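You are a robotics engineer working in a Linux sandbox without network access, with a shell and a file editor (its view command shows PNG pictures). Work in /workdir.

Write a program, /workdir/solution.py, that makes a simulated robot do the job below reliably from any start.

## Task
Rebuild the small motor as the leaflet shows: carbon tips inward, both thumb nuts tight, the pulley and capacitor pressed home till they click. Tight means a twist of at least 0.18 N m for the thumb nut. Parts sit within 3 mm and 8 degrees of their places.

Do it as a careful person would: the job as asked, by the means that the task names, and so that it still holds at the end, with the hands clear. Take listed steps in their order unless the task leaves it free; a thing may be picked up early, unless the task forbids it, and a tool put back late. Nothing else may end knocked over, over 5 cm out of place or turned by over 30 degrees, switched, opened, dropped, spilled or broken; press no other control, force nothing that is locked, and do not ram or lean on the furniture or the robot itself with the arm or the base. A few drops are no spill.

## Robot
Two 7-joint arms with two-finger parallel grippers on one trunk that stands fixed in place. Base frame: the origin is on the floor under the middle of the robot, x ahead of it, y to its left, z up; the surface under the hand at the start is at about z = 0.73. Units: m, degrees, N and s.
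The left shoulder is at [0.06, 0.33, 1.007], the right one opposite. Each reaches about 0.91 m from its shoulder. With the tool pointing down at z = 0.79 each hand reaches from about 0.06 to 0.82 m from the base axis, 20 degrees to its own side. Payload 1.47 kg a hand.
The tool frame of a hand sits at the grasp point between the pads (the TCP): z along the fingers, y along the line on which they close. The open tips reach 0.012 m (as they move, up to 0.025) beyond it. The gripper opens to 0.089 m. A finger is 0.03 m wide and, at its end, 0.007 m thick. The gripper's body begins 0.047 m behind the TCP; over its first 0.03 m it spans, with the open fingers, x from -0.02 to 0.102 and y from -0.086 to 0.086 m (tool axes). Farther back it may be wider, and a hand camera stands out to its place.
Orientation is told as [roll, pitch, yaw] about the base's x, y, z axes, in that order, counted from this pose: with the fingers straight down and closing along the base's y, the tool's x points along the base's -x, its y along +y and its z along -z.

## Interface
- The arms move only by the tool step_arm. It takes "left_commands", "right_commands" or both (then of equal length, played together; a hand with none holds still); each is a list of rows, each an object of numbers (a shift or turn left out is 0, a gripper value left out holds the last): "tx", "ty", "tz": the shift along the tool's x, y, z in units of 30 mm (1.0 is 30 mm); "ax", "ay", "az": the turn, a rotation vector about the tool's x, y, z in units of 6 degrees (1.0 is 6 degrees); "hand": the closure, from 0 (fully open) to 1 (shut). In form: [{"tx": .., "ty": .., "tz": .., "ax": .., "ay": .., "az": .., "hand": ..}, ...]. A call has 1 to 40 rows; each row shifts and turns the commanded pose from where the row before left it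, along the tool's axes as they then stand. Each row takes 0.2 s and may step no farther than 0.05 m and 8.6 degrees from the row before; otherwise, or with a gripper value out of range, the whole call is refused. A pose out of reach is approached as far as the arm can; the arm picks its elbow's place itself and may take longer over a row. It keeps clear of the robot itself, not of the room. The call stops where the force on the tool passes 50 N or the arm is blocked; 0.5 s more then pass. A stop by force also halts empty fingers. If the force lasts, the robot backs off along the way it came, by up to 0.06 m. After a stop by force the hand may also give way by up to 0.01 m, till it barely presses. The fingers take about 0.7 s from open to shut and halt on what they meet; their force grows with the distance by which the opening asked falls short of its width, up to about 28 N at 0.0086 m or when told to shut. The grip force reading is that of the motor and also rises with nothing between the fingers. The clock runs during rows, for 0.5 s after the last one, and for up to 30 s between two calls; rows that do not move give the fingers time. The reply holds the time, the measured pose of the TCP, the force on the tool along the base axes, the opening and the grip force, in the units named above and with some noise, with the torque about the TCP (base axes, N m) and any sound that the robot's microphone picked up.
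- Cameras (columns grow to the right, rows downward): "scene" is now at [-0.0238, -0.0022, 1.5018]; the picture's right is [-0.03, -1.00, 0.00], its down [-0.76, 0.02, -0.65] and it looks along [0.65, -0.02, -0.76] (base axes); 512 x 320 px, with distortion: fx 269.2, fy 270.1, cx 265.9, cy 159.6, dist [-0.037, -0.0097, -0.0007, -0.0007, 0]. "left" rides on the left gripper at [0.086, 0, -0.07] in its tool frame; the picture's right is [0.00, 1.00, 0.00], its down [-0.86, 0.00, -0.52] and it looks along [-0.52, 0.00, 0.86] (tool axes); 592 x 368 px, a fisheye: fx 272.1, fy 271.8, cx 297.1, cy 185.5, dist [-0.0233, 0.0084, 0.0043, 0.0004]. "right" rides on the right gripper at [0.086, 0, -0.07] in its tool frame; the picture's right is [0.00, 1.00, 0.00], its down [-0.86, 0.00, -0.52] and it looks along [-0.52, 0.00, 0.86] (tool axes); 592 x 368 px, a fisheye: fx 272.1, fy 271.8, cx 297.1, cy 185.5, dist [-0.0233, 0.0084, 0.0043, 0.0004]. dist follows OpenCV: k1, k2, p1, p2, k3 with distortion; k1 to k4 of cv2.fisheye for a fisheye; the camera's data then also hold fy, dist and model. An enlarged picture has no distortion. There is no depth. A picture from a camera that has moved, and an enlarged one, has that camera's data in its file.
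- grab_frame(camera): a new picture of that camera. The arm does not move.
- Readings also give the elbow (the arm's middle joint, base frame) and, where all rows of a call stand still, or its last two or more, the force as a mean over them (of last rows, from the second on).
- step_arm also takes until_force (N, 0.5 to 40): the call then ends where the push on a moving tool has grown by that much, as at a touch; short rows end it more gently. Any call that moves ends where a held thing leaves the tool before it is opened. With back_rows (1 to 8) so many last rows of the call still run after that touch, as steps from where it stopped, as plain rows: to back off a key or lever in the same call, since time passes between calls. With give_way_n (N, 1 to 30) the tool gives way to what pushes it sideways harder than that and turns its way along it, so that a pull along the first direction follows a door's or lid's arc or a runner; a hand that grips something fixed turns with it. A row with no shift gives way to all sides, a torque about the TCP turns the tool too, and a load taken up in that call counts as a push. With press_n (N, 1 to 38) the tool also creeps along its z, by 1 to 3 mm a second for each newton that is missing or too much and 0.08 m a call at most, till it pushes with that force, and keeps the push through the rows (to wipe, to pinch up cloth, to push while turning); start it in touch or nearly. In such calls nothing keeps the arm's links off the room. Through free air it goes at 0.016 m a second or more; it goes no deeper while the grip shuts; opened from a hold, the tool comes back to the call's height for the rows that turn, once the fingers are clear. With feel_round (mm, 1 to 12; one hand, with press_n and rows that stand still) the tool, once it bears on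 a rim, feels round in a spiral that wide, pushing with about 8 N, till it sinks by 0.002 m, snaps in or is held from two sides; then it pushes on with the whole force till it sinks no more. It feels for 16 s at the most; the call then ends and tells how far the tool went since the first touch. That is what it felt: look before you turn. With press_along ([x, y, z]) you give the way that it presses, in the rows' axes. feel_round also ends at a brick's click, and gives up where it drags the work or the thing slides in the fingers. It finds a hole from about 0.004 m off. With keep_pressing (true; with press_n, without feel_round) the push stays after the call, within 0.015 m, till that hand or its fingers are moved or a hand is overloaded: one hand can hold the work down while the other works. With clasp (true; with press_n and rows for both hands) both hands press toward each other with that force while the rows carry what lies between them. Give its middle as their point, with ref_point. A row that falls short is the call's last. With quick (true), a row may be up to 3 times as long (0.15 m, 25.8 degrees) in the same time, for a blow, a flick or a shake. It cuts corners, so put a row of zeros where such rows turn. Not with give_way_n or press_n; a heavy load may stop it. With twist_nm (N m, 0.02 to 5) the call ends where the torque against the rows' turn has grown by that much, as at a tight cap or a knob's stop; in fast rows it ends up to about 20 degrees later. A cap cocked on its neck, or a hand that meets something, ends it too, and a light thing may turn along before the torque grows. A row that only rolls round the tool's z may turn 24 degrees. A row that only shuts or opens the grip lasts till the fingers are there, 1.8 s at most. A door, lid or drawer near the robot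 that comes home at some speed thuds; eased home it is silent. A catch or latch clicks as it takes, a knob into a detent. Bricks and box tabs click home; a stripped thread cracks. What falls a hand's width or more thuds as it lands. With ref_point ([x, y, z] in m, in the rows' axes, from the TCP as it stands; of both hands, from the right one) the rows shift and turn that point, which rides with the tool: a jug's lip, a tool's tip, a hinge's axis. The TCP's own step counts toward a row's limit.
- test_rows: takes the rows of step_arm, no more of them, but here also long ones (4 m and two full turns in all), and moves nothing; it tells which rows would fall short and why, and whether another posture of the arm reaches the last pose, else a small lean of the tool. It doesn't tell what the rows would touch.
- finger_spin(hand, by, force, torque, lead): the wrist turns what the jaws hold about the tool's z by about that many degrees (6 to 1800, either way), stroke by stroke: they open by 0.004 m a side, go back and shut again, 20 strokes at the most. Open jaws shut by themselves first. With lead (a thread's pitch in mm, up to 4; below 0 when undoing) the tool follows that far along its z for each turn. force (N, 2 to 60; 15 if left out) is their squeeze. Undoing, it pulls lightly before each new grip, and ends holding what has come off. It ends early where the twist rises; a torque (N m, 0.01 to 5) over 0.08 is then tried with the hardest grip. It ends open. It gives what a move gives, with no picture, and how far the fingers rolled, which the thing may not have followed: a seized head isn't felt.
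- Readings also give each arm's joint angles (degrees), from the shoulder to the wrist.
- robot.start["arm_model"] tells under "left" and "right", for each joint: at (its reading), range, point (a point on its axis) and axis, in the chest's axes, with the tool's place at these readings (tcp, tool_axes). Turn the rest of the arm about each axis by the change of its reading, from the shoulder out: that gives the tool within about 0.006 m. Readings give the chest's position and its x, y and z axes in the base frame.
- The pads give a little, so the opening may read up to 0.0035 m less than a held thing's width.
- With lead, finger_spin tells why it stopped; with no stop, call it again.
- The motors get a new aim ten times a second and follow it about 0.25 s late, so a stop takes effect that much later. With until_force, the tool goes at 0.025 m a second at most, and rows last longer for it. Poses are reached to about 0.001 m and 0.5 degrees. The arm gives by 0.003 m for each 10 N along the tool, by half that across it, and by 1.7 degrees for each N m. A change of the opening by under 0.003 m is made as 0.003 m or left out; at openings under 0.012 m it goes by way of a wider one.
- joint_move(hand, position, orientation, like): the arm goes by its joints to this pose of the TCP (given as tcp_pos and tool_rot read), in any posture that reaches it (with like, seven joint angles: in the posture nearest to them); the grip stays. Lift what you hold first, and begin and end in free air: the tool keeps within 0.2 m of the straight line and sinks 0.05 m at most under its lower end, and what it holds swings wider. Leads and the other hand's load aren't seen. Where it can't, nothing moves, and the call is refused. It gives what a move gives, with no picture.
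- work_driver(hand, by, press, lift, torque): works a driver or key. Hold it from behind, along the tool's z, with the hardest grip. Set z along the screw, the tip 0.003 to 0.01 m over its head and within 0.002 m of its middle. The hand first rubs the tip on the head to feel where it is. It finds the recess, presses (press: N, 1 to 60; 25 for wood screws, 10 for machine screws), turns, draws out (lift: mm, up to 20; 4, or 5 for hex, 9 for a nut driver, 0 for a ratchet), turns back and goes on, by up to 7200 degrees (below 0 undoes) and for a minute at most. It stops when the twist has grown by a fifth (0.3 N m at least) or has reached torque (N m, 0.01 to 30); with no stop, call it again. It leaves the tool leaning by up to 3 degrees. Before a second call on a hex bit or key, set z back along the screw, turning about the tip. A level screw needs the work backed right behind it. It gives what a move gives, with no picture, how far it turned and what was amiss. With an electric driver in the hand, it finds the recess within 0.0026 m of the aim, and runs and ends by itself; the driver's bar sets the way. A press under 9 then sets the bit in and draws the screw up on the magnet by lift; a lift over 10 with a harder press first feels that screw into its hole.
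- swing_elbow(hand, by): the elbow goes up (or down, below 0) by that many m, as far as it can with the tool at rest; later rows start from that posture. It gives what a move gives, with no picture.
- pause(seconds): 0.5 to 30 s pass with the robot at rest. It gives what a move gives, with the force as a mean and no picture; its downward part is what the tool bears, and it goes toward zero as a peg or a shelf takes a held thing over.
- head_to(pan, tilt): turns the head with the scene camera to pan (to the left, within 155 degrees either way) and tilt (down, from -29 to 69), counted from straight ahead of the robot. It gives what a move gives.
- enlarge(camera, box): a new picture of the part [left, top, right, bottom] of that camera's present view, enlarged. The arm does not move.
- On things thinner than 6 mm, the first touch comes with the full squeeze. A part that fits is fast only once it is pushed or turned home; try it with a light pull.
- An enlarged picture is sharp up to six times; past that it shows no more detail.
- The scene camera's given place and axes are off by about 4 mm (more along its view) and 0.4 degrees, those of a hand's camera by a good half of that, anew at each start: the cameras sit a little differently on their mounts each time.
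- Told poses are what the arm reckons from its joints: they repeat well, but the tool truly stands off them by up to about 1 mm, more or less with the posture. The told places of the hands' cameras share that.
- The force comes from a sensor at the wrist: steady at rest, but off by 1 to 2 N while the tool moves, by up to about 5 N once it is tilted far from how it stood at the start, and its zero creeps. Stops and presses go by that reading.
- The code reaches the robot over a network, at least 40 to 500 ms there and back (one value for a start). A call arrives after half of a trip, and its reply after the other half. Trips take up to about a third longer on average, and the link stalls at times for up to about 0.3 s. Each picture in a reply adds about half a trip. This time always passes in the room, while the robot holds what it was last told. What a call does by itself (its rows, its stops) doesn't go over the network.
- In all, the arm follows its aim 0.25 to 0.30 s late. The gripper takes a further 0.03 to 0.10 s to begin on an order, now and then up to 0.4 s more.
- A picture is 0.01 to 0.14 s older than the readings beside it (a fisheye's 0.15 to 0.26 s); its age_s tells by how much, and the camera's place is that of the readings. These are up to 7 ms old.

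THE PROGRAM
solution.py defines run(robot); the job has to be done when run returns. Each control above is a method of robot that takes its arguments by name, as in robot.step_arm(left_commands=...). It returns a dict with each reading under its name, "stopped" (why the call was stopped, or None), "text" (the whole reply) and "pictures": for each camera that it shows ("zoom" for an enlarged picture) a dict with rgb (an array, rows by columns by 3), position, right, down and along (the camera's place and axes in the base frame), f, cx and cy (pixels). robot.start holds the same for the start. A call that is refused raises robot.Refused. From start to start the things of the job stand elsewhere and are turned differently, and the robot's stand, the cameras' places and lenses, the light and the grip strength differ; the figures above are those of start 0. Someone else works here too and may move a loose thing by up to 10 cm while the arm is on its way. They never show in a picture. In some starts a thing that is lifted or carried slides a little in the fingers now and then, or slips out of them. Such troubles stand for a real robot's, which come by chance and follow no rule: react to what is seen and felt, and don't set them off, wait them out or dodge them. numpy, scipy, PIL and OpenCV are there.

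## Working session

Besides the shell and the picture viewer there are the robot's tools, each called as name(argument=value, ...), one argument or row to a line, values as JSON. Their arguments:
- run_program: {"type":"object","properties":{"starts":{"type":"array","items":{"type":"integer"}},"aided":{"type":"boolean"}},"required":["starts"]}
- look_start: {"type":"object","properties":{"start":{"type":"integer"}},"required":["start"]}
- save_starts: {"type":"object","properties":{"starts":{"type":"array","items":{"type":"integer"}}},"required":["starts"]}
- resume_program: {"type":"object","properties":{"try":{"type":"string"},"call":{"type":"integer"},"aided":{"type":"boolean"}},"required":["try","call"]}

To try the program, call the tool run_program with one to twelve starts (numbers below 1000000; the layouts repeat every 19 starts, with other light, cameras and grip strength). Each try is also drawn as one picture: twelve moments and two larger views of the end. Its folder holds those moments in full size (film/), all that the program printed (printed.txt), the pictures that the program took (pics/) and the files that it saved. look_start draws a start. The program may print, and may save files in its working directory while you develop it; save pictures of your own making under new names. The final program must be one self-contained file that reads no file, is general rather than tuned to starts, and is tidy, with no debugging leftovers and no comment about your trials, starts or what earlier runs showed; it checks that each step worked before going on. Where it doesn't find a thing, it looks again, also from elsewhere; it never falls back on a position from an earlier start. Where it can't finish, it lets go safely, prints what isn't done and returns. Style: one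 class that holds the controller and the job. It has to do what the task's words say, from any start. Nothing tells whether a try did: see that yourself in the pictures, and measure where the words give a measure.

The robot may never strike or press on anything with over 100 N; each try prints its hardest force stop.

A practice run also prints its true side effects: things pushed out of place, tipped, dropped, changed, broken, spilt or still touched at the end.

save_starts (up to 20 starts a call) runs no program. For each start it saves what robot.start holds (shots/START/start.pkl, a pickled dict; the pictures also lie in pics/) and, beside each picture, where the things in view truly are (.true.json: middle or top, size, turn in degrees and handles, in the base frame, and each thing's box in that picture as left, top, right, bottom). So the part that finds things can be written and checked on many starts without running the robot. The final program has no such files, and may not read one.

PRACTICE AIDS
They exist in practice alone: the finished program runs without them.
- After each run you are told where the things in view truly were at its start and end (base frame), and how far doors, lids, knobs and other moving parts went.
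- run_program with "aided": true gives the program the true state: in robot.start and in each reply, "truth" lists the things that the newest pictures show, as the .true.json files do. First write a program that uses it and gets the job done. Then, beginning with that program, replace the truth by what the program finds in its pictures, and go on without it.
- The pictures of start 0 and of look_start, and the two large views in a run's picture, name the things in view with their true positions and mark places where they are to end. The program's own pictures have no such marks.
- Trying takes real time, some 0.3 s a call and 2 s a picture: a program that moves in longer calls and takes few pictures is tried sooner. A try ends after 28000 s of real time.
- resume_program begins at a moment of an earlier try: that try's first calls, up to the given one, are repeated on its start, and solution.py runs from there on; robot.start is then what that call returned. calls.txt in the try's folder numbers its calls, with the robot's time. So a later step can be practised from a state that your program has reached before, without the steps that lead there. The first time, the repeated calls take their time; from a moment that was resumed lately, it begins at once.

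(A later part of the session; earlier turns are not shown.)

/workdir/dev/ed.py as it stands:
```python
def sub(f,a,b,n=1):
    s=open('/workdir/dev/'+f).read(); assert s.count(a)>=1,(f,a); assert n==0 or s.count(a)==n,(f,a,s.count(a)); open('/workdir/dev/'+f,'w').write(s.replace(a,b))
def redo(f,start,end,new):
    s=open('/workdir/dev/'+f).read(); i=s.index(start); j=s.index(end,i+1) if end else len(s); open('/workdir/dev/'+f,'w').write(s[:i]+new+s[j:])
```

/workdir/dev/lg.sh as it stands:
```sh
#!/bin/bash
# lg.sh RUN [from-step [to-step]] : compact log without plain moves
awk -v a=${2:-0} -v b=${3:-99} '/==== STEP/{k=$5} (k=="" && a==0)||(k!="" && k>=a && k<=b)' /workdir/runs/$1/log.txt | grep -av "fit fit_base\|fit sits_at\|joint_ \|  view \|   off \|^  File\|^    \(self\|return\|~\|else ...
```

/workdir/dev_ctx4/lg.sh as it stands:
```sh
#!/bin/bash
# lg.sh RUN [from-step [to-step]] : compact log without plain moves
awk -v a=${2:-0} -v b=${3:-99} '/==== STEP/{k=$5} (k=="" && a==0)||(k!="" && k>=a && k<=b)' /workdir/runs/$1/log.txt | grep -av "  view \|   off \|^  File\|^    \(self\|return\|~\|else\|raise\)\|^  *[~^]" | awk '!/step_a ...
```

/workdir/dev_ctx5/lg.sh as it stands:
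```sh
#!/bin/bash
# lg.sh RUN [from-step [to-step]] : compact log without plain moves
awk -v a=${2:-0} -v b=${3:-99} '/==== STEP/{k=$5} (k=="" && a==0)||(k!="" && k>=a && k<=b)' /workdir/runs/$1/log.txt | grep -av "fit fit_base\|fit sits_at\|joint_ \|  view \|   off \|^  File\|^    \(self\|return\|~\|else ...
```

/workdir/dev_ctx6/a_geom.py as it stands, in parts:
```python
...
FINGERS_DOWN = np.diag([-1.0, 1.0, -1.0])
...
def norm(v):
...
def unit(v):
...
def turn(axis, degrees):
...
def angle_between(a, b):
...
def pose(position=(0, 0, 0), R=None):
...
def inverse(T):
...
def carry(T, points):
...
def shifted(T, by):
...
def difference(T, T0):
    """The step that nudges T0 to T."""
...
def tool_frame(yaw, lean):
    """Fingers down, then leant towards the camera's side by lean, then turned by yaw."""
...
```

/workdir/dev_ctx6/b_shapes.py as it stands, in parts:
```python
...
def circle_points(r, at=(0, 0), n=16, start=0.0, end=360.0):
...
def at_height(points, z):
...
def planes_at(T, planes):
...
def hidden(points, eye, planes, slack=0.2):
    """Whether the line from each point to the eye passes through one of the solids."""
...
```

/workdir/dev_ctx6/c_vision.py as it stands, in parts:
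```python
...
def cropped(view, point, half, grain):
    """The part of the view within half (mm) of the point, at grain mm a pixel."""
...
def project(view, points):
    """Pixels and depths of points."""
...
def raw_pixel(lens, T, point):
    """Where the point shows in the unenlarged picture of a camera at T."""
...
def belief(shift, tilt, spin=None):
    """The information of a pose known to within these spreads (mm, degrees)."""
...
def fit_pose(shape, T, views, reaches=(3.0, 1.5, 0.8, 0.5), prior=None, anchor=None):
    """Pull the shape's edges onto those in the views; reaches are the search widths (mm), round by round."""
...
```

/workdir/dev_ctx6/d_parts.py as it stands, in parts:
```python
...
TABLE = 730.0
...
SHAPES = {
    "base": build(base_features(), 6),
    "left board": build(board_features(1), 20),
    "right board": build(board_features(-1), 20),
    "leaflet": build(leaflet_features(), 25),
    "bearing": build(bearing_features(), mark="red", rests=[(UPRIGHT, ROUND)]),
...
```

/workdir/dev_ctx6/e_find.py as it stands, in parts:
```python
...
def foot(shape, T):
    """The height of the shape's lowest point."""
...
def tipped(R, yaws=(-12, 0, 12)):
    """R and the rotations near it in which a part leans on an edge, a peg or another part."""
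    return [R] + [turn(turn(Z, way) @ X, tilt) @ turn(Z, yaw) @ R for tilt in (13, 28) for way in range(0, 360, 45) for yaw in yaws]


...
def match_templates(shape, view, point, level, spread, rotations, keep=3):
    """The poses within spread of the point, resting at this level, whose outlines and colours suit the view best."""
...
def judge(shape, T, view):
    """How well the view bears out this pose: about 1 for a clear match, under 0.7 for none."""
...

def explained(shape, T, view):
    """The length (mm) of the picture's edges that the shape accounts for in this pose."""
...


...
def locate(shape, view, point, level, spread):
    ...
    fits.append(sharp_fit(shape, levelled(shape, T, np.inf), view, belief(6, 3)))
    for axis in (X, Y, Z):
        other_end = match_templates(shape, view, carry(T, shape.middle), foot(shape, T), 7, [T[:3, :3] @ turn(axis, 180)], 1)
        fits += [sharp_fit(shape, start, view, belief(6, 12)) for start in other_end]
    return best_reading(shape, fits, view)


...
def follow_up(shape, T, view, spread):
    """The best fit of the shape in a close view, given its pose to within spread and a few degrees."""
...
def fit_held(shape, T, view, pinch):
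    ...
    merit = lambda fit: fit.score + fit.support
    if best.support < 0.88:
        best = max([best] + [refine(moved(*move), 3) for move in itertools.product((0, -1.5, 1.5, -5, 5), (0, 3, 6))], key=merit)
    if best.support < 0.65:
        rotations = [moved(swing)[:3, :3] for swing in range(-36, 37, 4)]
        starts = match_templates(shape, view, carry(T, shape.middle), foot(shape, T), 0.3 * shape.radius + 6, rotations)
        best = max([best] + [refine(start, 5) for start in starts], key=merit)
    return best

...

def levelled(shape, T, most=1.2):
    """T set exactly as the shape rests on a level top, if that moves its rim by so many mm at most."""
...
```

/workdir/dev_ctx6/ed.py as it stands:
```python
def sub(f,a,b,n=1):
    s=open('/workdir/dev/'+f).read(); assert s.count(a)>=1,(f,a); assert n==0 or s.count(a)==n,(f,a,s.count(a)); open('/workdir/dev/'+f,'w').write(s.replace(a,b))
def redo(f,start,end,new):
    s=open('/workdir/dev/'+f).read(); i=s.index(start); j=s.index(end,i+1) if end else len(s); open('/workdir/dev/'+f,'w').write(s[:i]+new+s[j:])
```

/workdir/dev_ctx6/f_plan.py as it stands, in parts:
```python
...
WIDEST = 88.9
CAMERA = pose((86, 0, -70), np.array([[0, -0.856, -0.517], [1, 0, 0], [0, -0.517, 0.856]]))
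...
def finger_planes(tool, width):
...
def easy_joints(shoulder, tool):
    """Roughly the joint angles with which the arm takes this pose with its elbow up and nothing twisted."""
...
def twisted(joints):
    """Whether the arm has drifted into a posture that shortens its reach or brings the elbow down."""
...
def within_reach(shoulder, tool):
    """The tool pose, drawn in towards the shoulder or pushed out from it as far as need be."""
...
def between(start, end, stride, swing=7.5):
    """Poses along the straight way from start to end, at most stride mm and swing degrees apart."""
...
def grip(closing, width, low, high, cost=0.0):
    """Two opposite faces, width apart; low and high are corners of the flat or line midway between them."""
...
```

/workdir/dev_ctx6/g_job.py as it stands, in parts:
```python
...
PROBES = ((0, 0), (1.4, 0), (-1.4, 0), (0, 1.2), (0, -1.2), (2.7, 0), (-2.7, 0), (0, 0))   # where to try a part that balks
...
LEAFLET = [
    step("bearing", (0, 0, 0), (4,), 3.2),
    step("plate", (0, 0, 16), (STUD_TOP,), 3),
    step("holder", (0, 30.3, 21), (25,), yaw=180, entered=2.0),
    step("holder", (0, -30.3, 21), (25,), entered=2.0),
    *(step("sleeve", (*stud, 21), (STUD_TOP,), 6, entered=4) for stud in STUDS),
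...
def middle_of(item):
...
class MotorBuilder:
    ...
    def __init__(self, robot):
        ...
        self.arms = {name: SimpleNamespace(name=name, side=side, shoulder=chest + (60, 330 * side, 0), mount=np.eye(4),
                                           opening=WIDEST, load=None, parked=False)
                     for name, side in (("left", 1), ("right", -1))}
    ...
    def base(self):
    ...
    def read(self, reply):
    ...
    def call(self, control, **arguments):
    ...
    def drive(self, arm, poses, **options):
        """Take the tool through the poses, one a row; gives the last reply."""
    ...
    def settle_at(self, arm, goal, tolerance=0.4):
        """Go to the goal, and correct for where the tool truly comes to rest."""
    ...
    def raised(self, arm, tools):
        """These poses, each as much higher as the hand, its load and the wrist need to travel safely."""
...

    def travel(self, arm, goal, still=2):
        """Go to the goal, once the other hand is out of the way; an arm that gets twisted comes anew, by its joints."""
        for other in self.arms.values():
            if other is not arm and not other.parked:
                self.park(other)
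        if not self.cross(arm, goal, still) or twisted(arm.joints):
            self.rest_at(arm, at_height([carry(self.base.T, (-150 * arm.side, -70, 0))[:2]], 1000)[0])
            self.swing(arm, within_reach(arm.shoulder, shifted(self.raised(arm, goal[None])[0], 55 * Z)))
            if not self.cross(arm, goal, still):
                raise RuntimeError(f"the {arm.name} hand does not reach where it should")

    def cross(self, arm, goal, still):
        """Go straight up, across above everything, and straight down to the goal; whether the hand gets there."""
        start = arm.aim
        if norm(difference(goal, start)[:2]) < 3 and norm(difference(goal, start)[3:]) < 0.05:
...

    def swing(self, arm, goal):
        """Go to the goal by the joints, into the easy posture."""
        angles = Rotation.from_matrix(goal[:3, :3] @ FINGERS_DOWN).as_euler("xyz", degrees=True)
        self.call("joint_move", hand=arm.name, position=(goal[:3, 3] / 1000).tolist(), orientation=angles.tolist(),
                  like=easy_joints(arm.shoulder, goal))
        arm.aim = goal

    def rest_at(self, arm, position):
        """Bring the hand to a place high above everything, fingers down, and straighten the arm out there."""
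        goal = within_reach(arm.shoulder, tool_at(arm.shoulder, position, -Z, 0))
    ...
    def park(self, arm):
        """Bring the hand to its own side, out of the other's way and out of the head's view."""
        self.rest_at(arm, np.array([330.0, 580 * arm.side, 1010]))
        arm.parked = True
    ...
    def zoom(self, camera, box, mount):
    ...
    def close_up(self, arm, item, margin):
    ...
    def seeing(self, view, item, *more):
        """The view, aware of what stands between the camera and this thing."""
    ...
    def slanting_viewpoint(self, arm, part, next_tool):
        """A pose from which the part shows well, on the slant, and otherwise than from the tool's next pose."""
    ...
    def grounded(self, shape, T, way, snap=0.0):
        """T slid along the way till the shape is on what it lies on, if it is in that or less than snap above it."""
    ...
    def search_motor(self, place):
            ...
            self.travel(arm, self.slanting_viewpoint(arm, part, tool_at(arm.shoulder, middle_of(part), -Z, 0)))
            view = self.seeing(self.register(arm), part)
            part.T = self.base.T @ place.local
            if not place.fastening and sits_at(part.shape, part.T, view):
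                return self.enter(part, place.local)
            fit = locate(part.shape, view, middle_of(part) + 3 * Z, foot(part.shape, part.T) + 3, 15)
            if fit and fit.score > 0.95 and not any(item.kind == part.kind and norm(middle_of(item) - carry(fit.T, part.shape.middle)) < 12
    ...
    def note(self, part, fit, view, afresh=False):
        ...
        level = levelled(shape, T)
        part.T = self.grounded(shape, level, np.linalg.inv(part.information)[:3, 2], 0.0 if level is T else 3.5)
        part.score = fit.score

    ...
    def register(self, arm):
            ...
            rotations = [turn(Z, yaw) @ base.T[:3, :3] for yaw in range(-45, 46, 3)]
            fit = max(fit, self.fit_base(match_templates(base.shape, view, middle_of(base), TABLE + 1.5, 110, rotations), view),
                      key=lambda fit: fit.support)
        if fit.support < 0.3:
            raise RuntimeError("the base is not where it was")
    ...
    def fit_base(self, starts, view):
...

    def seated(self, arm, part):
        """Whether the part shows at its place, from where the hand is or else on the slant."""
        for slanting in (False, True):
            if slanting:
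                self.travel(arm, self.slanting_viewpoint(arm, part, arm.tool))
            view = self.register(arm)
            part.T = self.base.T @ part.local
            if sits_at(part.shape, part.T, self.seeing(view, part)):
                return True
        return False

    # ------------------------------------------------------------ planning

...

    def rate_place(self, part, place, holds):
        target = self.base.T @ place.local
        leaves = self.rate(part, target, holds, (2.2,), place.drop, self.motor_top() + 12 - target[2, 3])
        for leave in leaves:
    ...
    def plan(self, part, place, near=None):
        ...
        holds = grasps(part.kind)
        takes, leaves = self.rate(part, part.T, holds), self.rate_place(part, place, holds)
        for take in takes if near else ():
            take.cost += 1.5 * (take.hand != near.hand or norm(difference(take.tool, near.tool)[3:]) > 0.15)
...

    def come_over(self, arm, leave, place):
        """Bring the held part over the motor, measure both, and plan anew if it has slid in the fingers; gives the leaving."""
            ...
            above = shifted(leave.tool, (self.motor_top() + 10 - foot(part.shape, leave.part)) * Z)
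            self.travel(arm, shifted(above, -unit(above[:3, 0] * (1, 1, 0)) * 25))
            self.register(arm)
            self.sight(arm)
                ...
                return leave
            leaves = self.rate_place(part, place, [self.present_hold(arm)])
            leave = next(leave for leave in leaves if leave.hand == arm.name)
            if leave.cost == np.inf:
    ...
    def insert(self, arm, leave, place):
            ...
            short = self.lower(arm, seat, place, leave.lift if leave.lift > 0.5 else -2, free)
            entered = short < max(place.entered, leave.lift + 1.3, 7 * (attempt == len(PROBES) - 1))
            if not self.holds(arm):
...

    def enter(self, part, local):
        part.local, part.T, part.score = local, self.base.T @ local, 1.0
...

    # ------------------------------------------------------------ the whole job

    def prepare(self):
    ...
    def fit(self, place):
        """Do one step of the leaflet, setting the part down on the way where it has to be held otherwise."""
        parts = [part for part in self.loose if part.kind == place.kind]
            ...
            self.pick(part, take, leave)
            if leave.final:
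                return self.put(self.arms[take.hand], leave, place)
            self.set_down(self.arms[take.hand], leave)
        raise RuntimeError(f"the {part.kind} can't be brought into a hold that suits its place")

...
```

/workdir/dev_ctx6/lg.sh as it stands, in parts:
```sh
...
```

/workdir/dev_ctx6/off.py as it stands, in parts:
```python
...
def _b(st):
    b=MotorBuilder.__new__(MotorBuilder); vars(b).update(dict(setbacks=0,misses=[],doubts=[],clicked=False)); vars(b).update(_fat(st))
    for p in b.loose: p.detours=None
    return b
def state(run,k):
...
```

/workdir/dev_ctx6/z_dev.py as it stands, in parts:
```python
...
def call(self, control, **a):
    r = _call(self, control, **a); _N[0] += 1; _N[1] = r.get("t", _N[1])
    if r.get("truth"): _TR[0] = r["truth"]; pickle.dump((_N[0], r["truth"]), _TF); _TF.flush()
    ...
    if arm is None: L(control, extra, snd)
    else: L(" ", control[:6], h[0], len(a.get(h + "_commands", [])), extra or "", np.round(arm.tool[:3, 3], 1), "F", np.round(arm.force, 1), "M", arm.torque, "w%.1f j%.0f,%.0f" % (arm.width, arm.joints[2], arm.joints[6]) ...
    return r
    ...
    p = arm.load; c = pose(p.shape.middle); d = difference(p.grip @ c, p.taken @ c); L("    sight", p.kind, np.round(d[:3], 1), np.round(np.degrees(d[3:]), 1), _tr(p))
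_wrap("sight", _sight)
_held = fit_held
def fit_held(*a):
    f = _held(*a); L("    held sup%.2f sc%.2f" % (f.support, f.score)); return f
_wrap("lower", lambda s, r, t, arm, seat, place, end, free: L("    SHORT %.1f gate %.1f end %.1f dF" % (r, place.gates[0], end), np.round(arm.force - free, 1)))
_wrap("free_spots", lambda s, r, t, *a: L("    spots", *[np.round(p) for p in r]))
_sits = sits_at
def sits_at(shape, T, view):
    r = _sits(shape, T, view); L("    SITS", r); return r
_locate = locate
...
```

```bash
cd /workdir; W=170 dev/lg.sh 021_start45 7 7; grep -a -E "^\[20[0-5] " runs/021_start45/log.txt | grep -a fit_base | cut -c1-130; grep -n "sharp_fit(" dev/*.py | cut -c1-170
```

```text
[178 431] ==== STEP 7 rotor call 178 
[182 446] note rotor sc0.92 [861.9 -118.3 750.9] z[1. 0.01 0.02] ERR[-2.1 -1.3 1.9] tilt 88.8/90
[182 446] spots [516. 97. 730.] [686. 342. 739.] [566. -388. 730.]
[184 460] follow sc0.88 sup0.66
[184 460] note rotor sc0.88 [864.1 -117.4 749.5] z[1. 0.02 0. ] ERR[0.1 -0.4 0.5] tilt 90.0/90
[184 460] plan rotor 9.9 right w 39 [14. 0. 55.] yaw-179 lean30 roll0 c2.1 l0.0 | yaw-180 lean30 roll0 c7.8 l0.0 STAGE
[186 465] step_a r 10 {'until_force': 6} [848.7 -117.8 762.9] F [0.2 0.7 0.6]  w48.0 j26,37
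[189 475] step_a r 16 {'until_force': 4} [551.9 -387.8 763.4] F [0. 0.3 -1.6]  w38.4 j11,-7 stopped in row 16 (right hand): FORCE
[193 482] locate sc0.83 sup0.63
[193 482] note rotor sc0.83 [565.2 -388.8 749.5] z[1. -0.01 0. ] ERR[-1.8 -0.8 0.5] tilt 90.0/90
[195 488] note rotor sc0.91 [567. -388.7 749.5] z[1. -0. 0.] ERR[0. -0.7 0.5] tilt 90.0/90
[195 488] plan rotor 2.2 right w 10 [16. 0. 121.] yaw-180 lean-15 roll0 c0.3 l0.0 | yaw-150 lean75 roll-0 c1.9 l0.0 
[197 493] step_a r 10 {'until_force': 6} [618.5 -388.5 764.9] F [-0.1 -0.6 0. ]  w18.8 j38,12
[202 500] held sup0.56 sc0.81
[202 500] sight rotor [1.6 1. 16.5] [-0.3 18.5 -0.9] ERR[1.6 0.5 -2. ] tilt 18.2/19
[206 504] held sup0.86 sc0.91
[206 504] sight rotor [3.3 1.2 15.9] [-0.2 20.2 -1. ] ERR[2.9 -0.4 -0.8] tilt 2.1/1
[208 514] step_a r 21 {'until_force': 8} [642.6 95.1 911.2] F [1.3 0.9 5.1]  w10.0 j-40,-8
[212 518] step_a r 22 {'until_force': 6} [643.4 95.6 908.5] F [1.5 0.6 -2.2]  w10.0 j-40,-8 stopped in row 5 (right hand): FORCE
[212 518] SHORT 32.5 gate 24.0 end -2.0 dF [-2.2 -1.8 -13.3]
[214 519] held sup0.81 sc0.95
[214 519] sight rotor [1.4 0.2 10.3] [0.2 12.6 0.1] ERR[-0.5 -0.2 0.3] tilt 6.6/6
[218 525] step_a r 21 {'until_force': 6} [639.1 94.7 905.6] F [2. 2.1 -1. ]  w10.0 j-32,-7 stopped in row 4 (right hand): FORCE
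[218 525] SHORT 32.8 gate 24.0 end -2.0 dF [-0.1 -2.7 -14.3]
[220 526] held sup0.63 sc0.63
[220 526] sight rotor [-3.3 0.4 13. ] [0.4 13.7 0.1] ERR[4.1 1. -5.5] tilt 2.4/5
[224 533] step_a r 22 {'until_force': 6} [640.8 94.8 906.1] F [1.3 0.6 -1.1]  w10.0 j-34,-8 stopped in row 6 (right hand): FORCE
[224 533] SHORT 27.6 gate 24.0 end -2.0 dF [0.3 -0.1 1.4]
[226 534] held sup0.60 sc0.70
[226 534] sight rotor [-9.3 0.1 11.3] [0.7 8.6 0.6] ERR[-2.3 -0.7 -10.9] tilt 5.0/5
[230 543] step_a r 22 {'until_force': 6} [638.6 93.3 895.4] F [0.2 0.4 -0.9]  w10.0 j-30,-5 stopped in row 15 (right hand): FORCE
[231 544] step_a r 11 {'until_force': 6} [638.8 93.4 895.3] F [0.8 0.8 0.9]  w10.0 j-30,-5 stopped in row 5 (right hand): FORCE
[232 546] step_a r 11 {'until_force': 6} [638.4 93.8 895. ] F [0.2 0.6 2.1]  w10.0 j-30,-6 stopped in row 5 (right hand): FORCE
[233 547] step_a r 11 {'until_force': 6} [638.5 93.2 895.2] F [0.8 1.3 1.2]  w10.0 j-30,-5 stopped in row 6 (right hand): FORCE
[233 547] SHORT 13.4 gate 24.0 end -2.0 dF [0.2 0.6 3.6]
[235 549] held sup0.51 sc0.59
[235 549] sight rotor [-5.9 -0.3 9.6] [0.6 10.5 0.6] ERR[-0.9 0.1 -6.7] tilt 1.8/1
[239 559] step_a r 22 {'until_force': 6} [639.2 95.9 875.2] F [1.2 2. -2.1]  w10.0 j-29,-5
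[239 559] SHORT -3.3 gate 24.0 end -2.0 dF [0.7 1.2 0.3]
[242 561] SITS True
[200 500]     fit fit_base base sup0.00 sc0.00 [653.9  99.7 743.3] z[ 0.002 -0.     1.   ] yaw-89.9 d [0. 0. 0.] [0. 0. 0.]
[200 500]     fit fit_base base sup0.00 sc0.00 [655.9  99.7 743.3] z[ 0.002 -0.     1.   ] yaw-89.9 d [0. 0. 0.] [0. 0. 0.]
[200 500]     fit fit_base base sup0.00 sc0.00 [651.9  99.7 743.3] z[ 0.002 -0.     1.   ] yaw-89.9 d [0. 0. 0.] [0. 0. 0.]
[200 500]     fit fit_base base sup0.00 sc0.00 [653.9 101.7 743.3] z[ 0.002 -0.     1.   ] yaw-89.9 d [0. 0. 0.] [0. 0. 0.]
[200 500]     fit fit_base base sup0.00 sc0.00 [653.9  97.7 743.3] z[ 0.002 -0.     1.   ] yaw-89.9 d [0. 0. 0.] [0. 0. 0.]
[201 500]     fit fit_base base sup0.30 sc0.25 [654.1  78.7 743.6] z[-0. -0.  1.] yaw-72.3 d [-0.5 -1.4 -0. ] [ 0.  -0.1 -0.4]
[201 500]     fit fit_base base sup0.20 sc0.13 [659.6 166.5 743.6] z[-0.  0.  1.] yaw-89.5 d [ 0.3  0.  -0.1] [-0.  -0.1  0.4]
[201 500]     fit fit_base base sup0.13 sc0.09 [661.6 168.  743.6] z[-0.  0.  1.] yaw-120.1 d [-0.  -0.3 -0. ] [-0.1 -0.1 -0.2]
[204 504]     fit fit_base base sup0.13 sc0.10 [653.5  78.5 743.7] z[-0.  0.  1.] yaw-72.5 d [-0.6 -0.2  0.1] [-0.  -0.  -0.2]
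[204 504]     fit fit_base base sup0.15 sc0.11 [653.7  78.5 743.6] z[0. 0. 1.] yaw-72.6 d [-2.4 -0.2  0. ] [-0.   0.  -0.3]
[204 504]     fit fit_base base sup0.12 sc0.10 [650.3  77.8 743.5] z[0. 0. 1.] yaw-72.2 d [-1.8 -0.9 -0.1] [-0.  0.  0.]
[204 504]     fit fit_base base sup0.14 sc0.10 [653.3  80.8 743.5] z[-0.  0.  1.] yaw-71.7 d [-0.8  0.1 -0.1] [-0.   0.   0.6]
[204 504]     fit fit_base base sup0.14 sc0.15 [654.5  76.  743.6] z[-0.  0.  1.] yaw-72.1 d [ 0.4 -0.7  0.1] [-0.  -0.   0.2]
[205 504]     fit fit_base base sup0.48 sc0.79 [653.5  97.6 743.8] z[-0.001  0.     1.   ] yaw-90.7 d [-0.1  0.6  0.3] [-0.  -0.1 
[205 504]     fit fit_base base sup0.02 sc0.33 [736.9 123.9 743.5] z[0. 0. 1.] yaw-36.1 d [ 0.1 -0.7 -0. ] [-0.  -0.   0.1]
[205 504]     fit fit_base base sup0.07 sc0.24 [710.5  46.1 743.5] z[ 0. -0.  1.] yaw-108.2 d [-0.7  1.2 -0. ] [0.  0.  0.1]
dev/dims2.py:25:    return sharp_fit(sh,st[0],v,belief(6,2.5),reaches=(2.5,2,1.2,0.7,0.45)) if st else None
dev/e_find.py:217:def sharp_fit(shape, T, view, prior, anchor=None, reaches=(2.0, 1.2, 0.7, 0.45)):
dev/e_find.py:250:    fits = [sharp_fit(shape, T, view, belief(6, 12)) for _, T in settled[:4]]
dev/e_find.py:254:    fits.append(sharp_fit(shape, levelled(shape, T, np.inf), view, belief(6, 3)))
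dev/e_find.py:257:        fits += [sharp_fit(shape, start, view, belief(6, 12)) for start in other_end]
dev/e_find.py:278:    refine = lambda start: sharp_fit(shape, start, view, belief(6, 2.5), reaches=(2.5, 2.0, 1.2, 0.7, 0.45))
dev/e_find.py:291:    refine = lambda start, play: sharp_fit(shape, start, view, belief_about(pinch, start, (3, 0.8, 3), (0.8, play, 0.8)),
dev/e_find.py:307:    fits = [sharp_fit(shape, shifted(T, rise * Z), view, belief((0.4, 0.4, 2.5), 2.5)) for rise in rises]
dev/g_job.py:266:            fit = sharp_fit(base.shape, starts[0], view, belief(8, 1.5, 3), reaches=(5, 3, 2, 1.2, 0.7))
dev/g_job.py:294:                sightings.append((name, view, sharp_fit(SHAPES[name], T, view, belief(15, 1.5, 3), reaches=(6, 4, 2.5, 1.5))))
dev/g_job.py:457:            fits.append(sharp_fit(self.base.shape, T, view, belief((2, 2, 0.7), 0.15, 1), level, (3.0, 2.0, 1.2, 0.7, 0.5)))
dev/z_dev.py:53:def sharp_fit(shape, T, view, *a, **k):
```

```bash
cd /workdir; cat > /tmp/e.py <<'EOF'
exec(open('/workdir/dev/ed.py').read())
sub('e_find.py','for tilt in (13, 28) for way','for tilt in (13, 27, 41) for way')
redo('e_find.py','def sharp_fit(','def explained(','''def sharp_fit(shape, T, views, prior, anchor=None, reaches=(2.0, 1.2, 0.7, 0.45)):
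    """A pose fitted to close views, with a score that counts colours and edges alike."""
    middle = carry(T, shape.middle)
    crops = [cropped(view, middle, 1.25 * shape.radius + 8, max(shape.radius / 170, project(view, middle)[1] / view.f)) for view in views]
    fit = fit_pose(shape, T, crops, reaches, prior, anchor)
    fit.score = 0.6 * np.mean([judge(shape, fit.T, view) for view in views]) + 0.6 * fit.support
    return fit


''')
sub('e_find.py','sharp_fit(shape, T, view, belief(6, 12))','sharp_fit(shape, T, [view], belief(6, 12))')
sub('e_find.py','levelled(shape, T, np.inf), view,','levelled(shape, T, np.inf), [view],')
sub('e_find.py','sharp_fit(shape, start, view,','sharp_fit(shape, start, [view],',0)
sub('g_job.py','starts[0], view, belief(8','starts[0], [view], belief(8')
sub('g_job.py','sharp_fit(SHAPES[name], T, view,','sharp_fit(SHAPES[name], T, [view],')
sub('g_job.py','sharp_fit(self.base.shape, T, view,','sharp_fit(self.base.shape, T, [view],')
redo('e_find.py','def sits_at(','def levelled(','''def sits_at(shape, T, views):
    """Whether the views show the part seated at T, and not above it, askew or not at all; only two can tell aside from above."""
    middle, stereo = carry(T, shape.middle), len(views) > 1
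    starts = [shifted(T, rise * Z) for rise in (0, 3, 6)]
    if stereo:
        starts += [pose(middle + 2 * Z, turn(axis, tilt)) @ pose(-middle) @ T for axis in T[:3, :2].T for tilt in (9, -9)]
    fits = [sharp_fit(shape, start, views, belief((1.5, 1.5, 2.5), 5) if stereo else belief((0.4, 0.4, 2.5), 2.5)) for start in starts]
    rise = lambda fit: carry(fit.T, shape.middle)[2] - middle[2]
    fit = max(fits, key=lambda fit: fit.score - (0.005 if stereo else 0.025) * abs(rise(fit)))
    return fit.score > 0.72 and rise(fit) < (1.9 if stereo else 2.8) and angle_between(fit.T[:3, 2], T[:3, 2]) < 4.5


''')
sub('e_find.py','''    if best.support < 0.88:
        best = max([best] + [refine(moved(*move), 3) for move in itertools.product((0, -1.5, 1.5, -5, 5), (0, 3, 6))], key=merit)
''','''    if best.support < 0.88:
        starts = match_templates(shape, view, carry(T, shape.middle), foot(shape, T), 6, [T[:3, :3]])
        best = max([best] + [refine(start, 1.0) for start in starts], key=merit)
    if best.support < 0.88:
        best = max([best] + [refine(moved(*move), 3) for move in itertools.product((0, -1.5, 1.5, -5, 5), (0, 3, 6))], key=merit)
''')
redo('g_job.py','    def seated(','    # ------------------------------------------------------------ planning','''    def seated(self, arm, part):
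        """Whether the part shows at its place, from where the hand is or else on the slant; in a pocket, from both at once."""
        pocketed, first = part.kind in ("holder", "bearing"), self.register(arm)
        before, part.T = self.base.T, self.base.T @ part.local
        if not pocketed and sits_at(part.shape, part.T, [self.seeing(first, part)]):
            return True
        self.travel(arm, self.slanting_viewpoint(arm, part, arm.tool))
        views = [self.register(arm)] + pocketed * [first]
        first.T, part.T = self.base.T @ inverse(before) @ first.T, self.base.T @ part.local
        return sits_at(part.shape, part.T, [self.seeing(view, part) for view in views])

''')
sub('g_job.py','''            view = self.seeing(self.register(arm), part)
            part.T = self.base.T @ place.local
            if not place.fastening and sits_at(part.shape, part.T, view):
                return self.enter(part, place.local)
''','''            view = self.seeing(self.register(arm), part)
            part.local, part.T = place.local, self.base.T @ place.local
            if not place.fastening and sits_at(part.shape, part.T, [view]) and self.seated(arm, part):
                return self.enter(part)
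''')
redo('g_job.py','    def enter(','    # ------------------------------------------------------------ the whole job','''    def enter(self, part):
        part.T, part.score = self.base.T @ part.local, 1.0
        self.built.append(part)
        self.setbacks, self.misses = 0, []

    def put(self, arm, leave, place):
        """Set the held part in its place and fasten it if it is of that kind; whether it then sits."""
        part = arm.load
        leave = self.come_over(arm, leave, place)
        self.insert(arm, leave, place)
        fast = self.screw_down(arm, place) if place.fastening == "thread" else place.fastening and self.clicked
        self.release(arm, max(leave.opening, arm.opening))
        if fast or self.seated(arm, part):
            return True
        self.misses.append(leave.tool)
        self.loose.append(part)
        return False

''')
sub('g_job.py','''        """Do one step of the leaflet, setting the part down on the way where it has to be held otherwise."""''','''        """Do one step of the leaflet; the part is taken anew where it has to be held otherwise, or has come to sit askew."""''')
sub('g_job.py','''            if leave.final:
                return self.put(self.arms[take.hand], leave, place)
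            self.set_down(self.arms[take.hand], leave)
        raise RuntimeError(f"the {part.kind} can't be brought into a hold that suits its place")''','''            if not leave.final:
                self.set_down(self.arms[take.hand], leave)
            elif self.put(self.arms[take.hand], leave, place):
                return self.enter(part)
        raise RuntimeError(f"the {part.kind} can't be brought to sit in its place")''')
sub('g_job.py','''        part.T = self.grounded(shape, level, np.linalg.inv(part.information)[:3, 2], 0.0 if level is T else 3.5)
''','''        part.T = T if self.on_motor(part) else self.grounded(shape, level, np.linalg.inv(part.information)[:3, 2], 3.5 * (level is not T))
''')
sub('g_job.py','max(place.entered, leave.lift + 1.3, 7 * (attempt == len(PROBES) - 1))','max(place.entered, leave.lift + 1.3, min(place.entered + 0.6 * attempt, 6.5))')
redo('g_job.py','    def travel(','    def cross(','''    def travel(self, arm, goal, still=2):
        """Go to the goal, once the other hand is out of the way; an arm that gets twisted comes anew, by its joints."""
        for other in self.arms.values():
            if other is not arm and not other.parked:
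                self.park(other)
        for detour in (carry(self.base.T, (-150 * arm.side, -70, 260)), arm.berth):
            if self.cross(arm, goal, still) and not twisted(arm.joints):
                return
            self.rest_at(arm, detour)
            self.swing(arm, within_reach(arm.shoulder, shifted(self.raised(arm, goal[None])[0], 55 * Z)))
        if not self.cross(arm, goal, still):
            raise RuntimeError(f"the {arm.name} hand does not reach where it should")

''')
redo('g_job.py','    def swing(','    def rest_at(','''    def swing(self, arm, goal):
        """Go to the goal by the joints, into the easy posture, unless there is no such way."""
        angles = Rotation.from_matrix(goal[:3, :3] @ FINGERS_DOWN).as_euler("xyz", degrees=True)
        with contextlib.suppress(RuntimeError):
            reply = self.call("joint_move", hand=arm.name, position=(goal[:3, 3] / 1000).tolist(), orientation=angles.tolist(),
                              like=easy_joints(arm.shoulder, goal))
            arm.aim = arm.tool if reply["stopped"] else goal

''')
sub('g_job.py','self.rest_at(arm, np.array([330.0, 580 * arm.side, 1010]))','self.rest_at(arm, arm.berth)')
sub('g_job.py','opening=WIDEST, load=None, parked=False)','berth=np.array([330.0, 580 * side, 1010]), opening=WIDEST, load=None, parked=False)')
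sub('g_job.py','''            self.travel(arm, shifted(above, -unit(above[:3, 0] * (1, 1, 0)) * 25))
''','''            self.travel(arm, self.lookout(arm, above))
''')
sub('g_job.py','''    def come_over(self''','''    def lookout(self, arm, above):
        """A pose beside this one from which the camera sees the base past the fingers and their load."""
        points, ahead = carry(self.base.T, at_height(circle_points(1, n=24) * (70, 56), 0)), unit(np.cross(above[:3, 1], -Z))

        def drawbacks(tool):
            camera, load = tool @ CAMERA, planes_at(tool @ arm.load.grip, arm.load.shape.planes)
            rows = np.array([raw_pixel(self.lenses[arm.name], camera, point)[1] for point in points])
            unseen = hidden(points, camera[:3, 3], np.concatenate([finger_planes(tool, arm.width), load])) | (np.abs(rows - 184) > 180)
            return max(unseen.mean(), 0.3) + norm(tool[:3, 3] - above[:3, 3]) / 500

        shifts = itertools.product((25, 60, 95, 130), (0, -60, 60, -110, 110))
        return min((within_reach(arm.shoulder, shifted(above, np.cross(Z, ahead) * aside - ahead * back)) for back, aside in shifts),
                   key=drawbacks)

    def come_over(self''')
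sub('g_job.py','''            leaves = self.rate_place(part, place, [self.present_hold(arm)])
''','''            leaves = self.rate_place(part, place, [self.present_hold(arm)], place.drop and place.drop + 3)
''')
sub('g_job.py','''    def rate_place(self, part, place, holds):
        target = self.base.T @ place.local
        leaves = self.rate(part, target, holds, (2.2,), place.drop,''','''    def rate_place(self, part, place, holds, drop):
        target = self.base.T @ place.local
        leaves = self.rate(part, target, holds, (2.2,), drop,''')
sub('g_job.py','self.rate_place(part, place, holds)\n','self.rate_place(part, place, holds, place.drop)\n')
sub('g_job.py','''            fit = max(fit, self.fit_base(match_templates(base.shape, view, middle_of(base), TABLE + 1.5, 110, rotations), view),
                      key=lambda fit: fit.support)
''','''            elsewhere = self.fit_base(match_templates(base.shape, view, middle_of(base), TABLE + 1.5, 110, rotations), view)
            fit = elsewhere if elsewhere.support > max(fit.support, 0.4) else fit
''')
sub('z_dev.py','''def sits_at(shape, T, view):
    r = _sits(shape, T, view); L("    SITS", r); return r''','''def sits_at(shape, T, view):
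    r = _sits(shape, T, view); L("    SITS", r, len(view), _tr(SimpleNamespace(kind=[k for k, v in SHAPES.items() if v is shape][0], T=T, shape=shape))); return r''')
sub('z_dev.py','''_wrap("sight", _sight)''','''_wrap("sight", _sight)
def _glimpse(s, arm):
    px = raw_pixel(s.lenses["scene"], s.head.T, middle_of(arm.load)); c = np.clip(px - (48, 26), 0, (416, 260)); s.zoom("scene", (*c, *(c + (96, 60))), s.head_mount)
_wrap("sight", lambda s, r, t, arm: GLIMPSE and _glimpse(s, arm))
GLIMPSE = True''')
sub('z_dev.py','"w%.1f j%.0f,%.0f" % (arm.width, arm.joints[2], arm.joints[6])','"w%.1f" % arm.width, np.round(arm.joints).astype(int) if twisted(arm.joints) else ""')
sub('z_dev.py','''    r = _call(self, control, **a); _N''','''    try: r = _call(self, control, **a)
    except _RuntimeError: _N[0] += 1; raise
    _N''')
sub('off.py',"    for p in b.loose: p.detours=None","    for p in b.loose: p.detours=None\n    for a in b.arms.values(): a.berth=np.array([330.0, 580 * a.side, 1010])")
EOF
python /tmp/e.py; cat > /tmp/t.py <<'EOF'
exec(open('/workdir/dev/off.py').read())
for run in sys.argv[1:]:
  for n in views(run,['register']):
    v,b=view(run,n); arm=b.arms[v.cam]
    if not arm.load: continue
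    above=shifted(arm.tool,25*unit(arm.tool[:3,0]*(1,1,0))); t=b.lookout(arm,above); d=t[:3,3]-arm.tool[:3,3]
    if norm(d)>2: print(n,arm.load.kind,'lean%.0f'%np.degrees(np.arcsin(arm.tool[2,0])),np.round(d), np.round(arm.tool[:2,0],1))
def L(*a): pass
for run,n in (('021_start40',46),):
    v,b=view(run,n); arm=b.arms[v.cam]; part=arm.load; TL=truth_log(run)
    part.T,pinch=arm.tool@part.grip,arm.tool@part.pinch; v=b.seeing(v,part); T=part.T; shape=part.shape
    c,tilt=true_of(TL,n,part.kind,middle_of(part))
    f=fit_held(shape,T,v,pinch); d=difference(f.T@pose(shape.middle),T@pose(shape.middle)); print('   sc%.2f sup%.2f'%(f.score,f.support),d[:3].round(1),np.degrees(d[3:]).round(1),'err',None if c is None else (carry(f.T,shape.middle)-c).round(1))
for n in (122,131,140):
    v,b=view('021_start40',n); part=[p for p in b.loose if p.kind=='holder'][0]
    f=locate(part.shape,b.seeing(v,part),middle_of(part),foot(part.shape,part.T),16); print(n,np.round(middle_of(part)),'%.2f'%f.score,np.round(carry(f.T,part.shape.middle)),np.round(f.T[:3,2],2))
EOF
python /tmp/t.py 021_start56 021_start45
```

```text
159 stator lean45 [-110.   35.    0.] [ 0.  -0.7]
160 stator lean45 [-110.   35.    0.] [ 0.  -0.7]
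270 fan lean45 [-17. -30.   0.] [0.4 0.6]
200 rotor lean75 [ -36. -148.    0.] [0.2 0.1]
201 rotor lean75 [ -36. -148.    0.] [0.2 0.1]
204 rotor lean57 [-57. -40.   0.] [0.5 0.3]
205 rotor lean57 [-57. -40.   0.] [0.5 0.3]
520 pulley lean75 [-104.  -61.    0.] [0.1 0.2]
   sc1.17 sup0.97 [ 1.6 -1.1 -0.3] [ 0.1 -0.2  0. ] err [ 0.7 -1.2 -0.7]
122 [391. 442. 749.] 0.81 [391. 441. 748.] [ 0.03  1.   -0.09]
131 [390. 444. 750.] 1.11 [392. 447. 742.] [-0.57 -0.08  0.82]
140 [391. 442. 749.] 0.83 [391. 442. 748.] [ 0.02  0.99 -0.1 ]
```

```bash
cd /workdir; cat > /tmp/e.py <<'EOF'
exec(open('/workdir/dev/ed.py').read())
sub('e_find.py','''    for axis in (X, Y, Z):
        other_end = match_templates(shape, view, carry(T, shape.middle), foot(shape, T), 7, [T[:3, :3] @ turn(axis, 180)], 1)
        fits += [sharp_fit(shape, start, [view], belief(6, 12)) for start in other_end]
''','''    for axis, angle in ((X, 180), (Y, 180), (Z, 180), (Y, 90), (Y, -90)):
        other_way = match_templates(shape, view, carry(T, shape.middle), foot(shape, T), 7, [T[:3, :3] @ turn(axis, angle)], 1)
        fits += [sharp_fit(shape, start, [view], belief(6, 12)) for start in other_way]
''')
EOF
python /tmp/e.py; python /tmp/t.py | tail -3
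cat > dev/x_wash.py <<'EOF'

def experiment(b):
    b.prepare()
    if abs(b.base.T[1, 3] - 150) < 20 and b.base.T[0, 3] < 580 or abs(b.base.T[1, 3] - 100) < 20 and b.base.T[0, 3] > 630:
        return b.run()
    part = min((p for p in b.loose if p.kind == "washer"), key=lambda p: -p.score); place = LEAFLET[12]
    take, leave = b.hover(part, place); b.pick(part, take, leave); arm = b.arms[take.hand]
    b.free_hands()
    tw = lambda: [(t["centre"], t["tilt"]) for t in _TR[0] if t["name"] == "washer" and norm(1000 * np.array(t["centre"][:2]) - part.T[:2, 3]) < 40]
    variants = [(0, 3, 19.3), (0, 12, 19.3), (0, 28, 19.3), (0, 28, 18.3), (0, 35, 10), (4, 12, 19.3), (0, 0, 16.5), (0, 3, 19.8), (0, 20, 18.8)]
    if b.base.T[0, 3] > 580: variants = variants[::-1]
    for lean, press, ask in variants:
        c = middle_of(part); R = tool_frame(np.degrees(np.arctan2(*(c - arm.shoulder)[1::-1])) + 180, 0)
        arm.opening = 28
        b.travel(arm, pose((*c[:2], TABLE + 62), R))
        view = b.seeing(b.close_up(arm, part, 14), part); fit = follow_up(part.shape, part.T, view, 14); b.note(part, fit, view, True)
        c = middle_of(part); R = R @ turn(Y, lean)
        goal = pose((*c[:2], TABLE) - R[:, 2] * 25, R)
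        b.settle_at(arm, shifted(goal, 8 * Z))
        b.drive(arm, between(arm.aim, shifted(goal, -4 * Z), 1.2), until_force=3)
        if press > 3: b.drive(arm, [shifted(arm.aim, -0.3 * press * Z)] * 2)
        elif press: b.drive(arm, [shifted(arm.aim, -1.0 * Z)] * 2)
        L("VARIANT", lean, press, ask, "z", arm.tool[2, 3], arm.force)
        arm.opening = ask; r = b.drive(arm, [arm.aim] * 5)
        L("RESULT w", arm.width, "z", arm.tool[2, 3], arm.force, "grasp", r[arm.name + "_grasp_force"])
        down = arm.tool
        r = b.drive(arm, between(arm.aim, shifted(down, 15 * Z), 2) + [shifted(down, 15 * Z)] * 2)
        b.close_up(arm, part, 30); L("RESULT lifted", arm.width, r[arm.name + "_grasp_force"], tw())
        b.drive(arm, between(arm.aim, shifted(down, 2 * Z), 3)); b.grip(arm, 30)
EOF
python - <<'EOF'
import sys
exec(open('/workdir/dev/tru.py').read()) if 0 else None
EOF
grep -a -h "MOUNT head" runs/014_start*/log.txt runs/02[01]_start*/log.txt | grep -a -o "base \[[^]]*\]" | tr '\n' ' '; ls runs | grep "014\|020\|021" | tr '\n' ' '
```

```text
122 [391. 442. 749.] 0.84 [389. 444. 740.] [ 0.58  0.08 -0.81]
131 [390. 444. 750.] 1.11 [392. 447. 742.] [-0.57 -0.08  0.82]
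140 [391. 442. 749.] 0.83 [391. 442. 748.] [ 0.02  0.99 -0.1 ]
base [603.5   0.3 743.7] base [653.7 -51.  743.9] base [555.  150.2 744.5] base [655.3 -51.6 744.3] base [654.5  99.8 742.5] base [655.1 -51.7 744.3] base [554.5  -1.  743.5] base [704.8 148.6 743.6] base [653.8 -50.5 743.9] base [703.9 149.1 743.9] base [554.7 151.2 743.8] base [655.4 -50.1 743.9] base [555.3 148.8 744. ] base [656.1 -50.  744. ] base [654.9  99.3 743.6] base [704.9 151.4 744.3] 014_start19 014_start20 014_start21 014_start22 014_start26 014_start28 014_start30 014_start37 020_start1 020_start18 020_start2 020_start9 021_start40 021_start41 021_start45 021_start56 
```

```bash
cd /workdir; cat > /tmp/e.py <<'EOF'
exec(open('/workdir/dev/ed.py').read())
sub('e_find.py','''    for axis, angle in ((X, 180), (Y, 180), (Z, 180), (Y, 90), (Y, -90)):
        other_way = match_templates(shape, view, carry(T, shape.middle), foot(shape, T), 7, [T[:3, :3] @ turn(axis, angle)], 1)
''','''    for R in [turn(Z, flip) @ turn(Y, roll) for flip in (0, 180) for roll in (0, 90, 180, 270)][1:]:
        other_way = match_templates(shape, view, carry(T, shape.middle), foot(shape, T), 7, [T[:3, :3] @ R], 1)
''')
EOF
python /tmp/e.py; python /tmp/t.py | tail -3; python - <<'EOF'
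import json,glob
for k in (0,4,5,6,8,12):
    f=glob.glob('/workdir/shots/%d/pics/*scene.true.json'%k)[0]; T=json.load(open(f)); T=T if isinstance(T,list) else T.get('things',T)
    print(k,[t['centre'] for t in T if t['name']=='brush plate'])
EOF
```

```text
122 [391. 442. 749.] 1.10 [392. 447. 743.] [-0.57 -0.08  0.81]
131 [390. 444. 750.] 1.11 [392. 447. 742.] [-0.57 -0.08  0.82]
140 [391. 442. 749.] 1.11 [392. 447. 743.] [-0.57 -0.08  0.81]
0 [[0.54, 0.32, 0.751]]
4 [[0.49, 0.27, 0.751]]
5 [[0.628, 0.393, 0.751]]
6 [[0.49, 0.37, 0.751]]
8 [[0.49, 0.32, 0.751]]
12 [[0.567, 0.423, 0.751]]
```

```bash
cd /workdir; python dev/mk.py dev 8 dev/x_wash.py
```

```text
2230 lines
```

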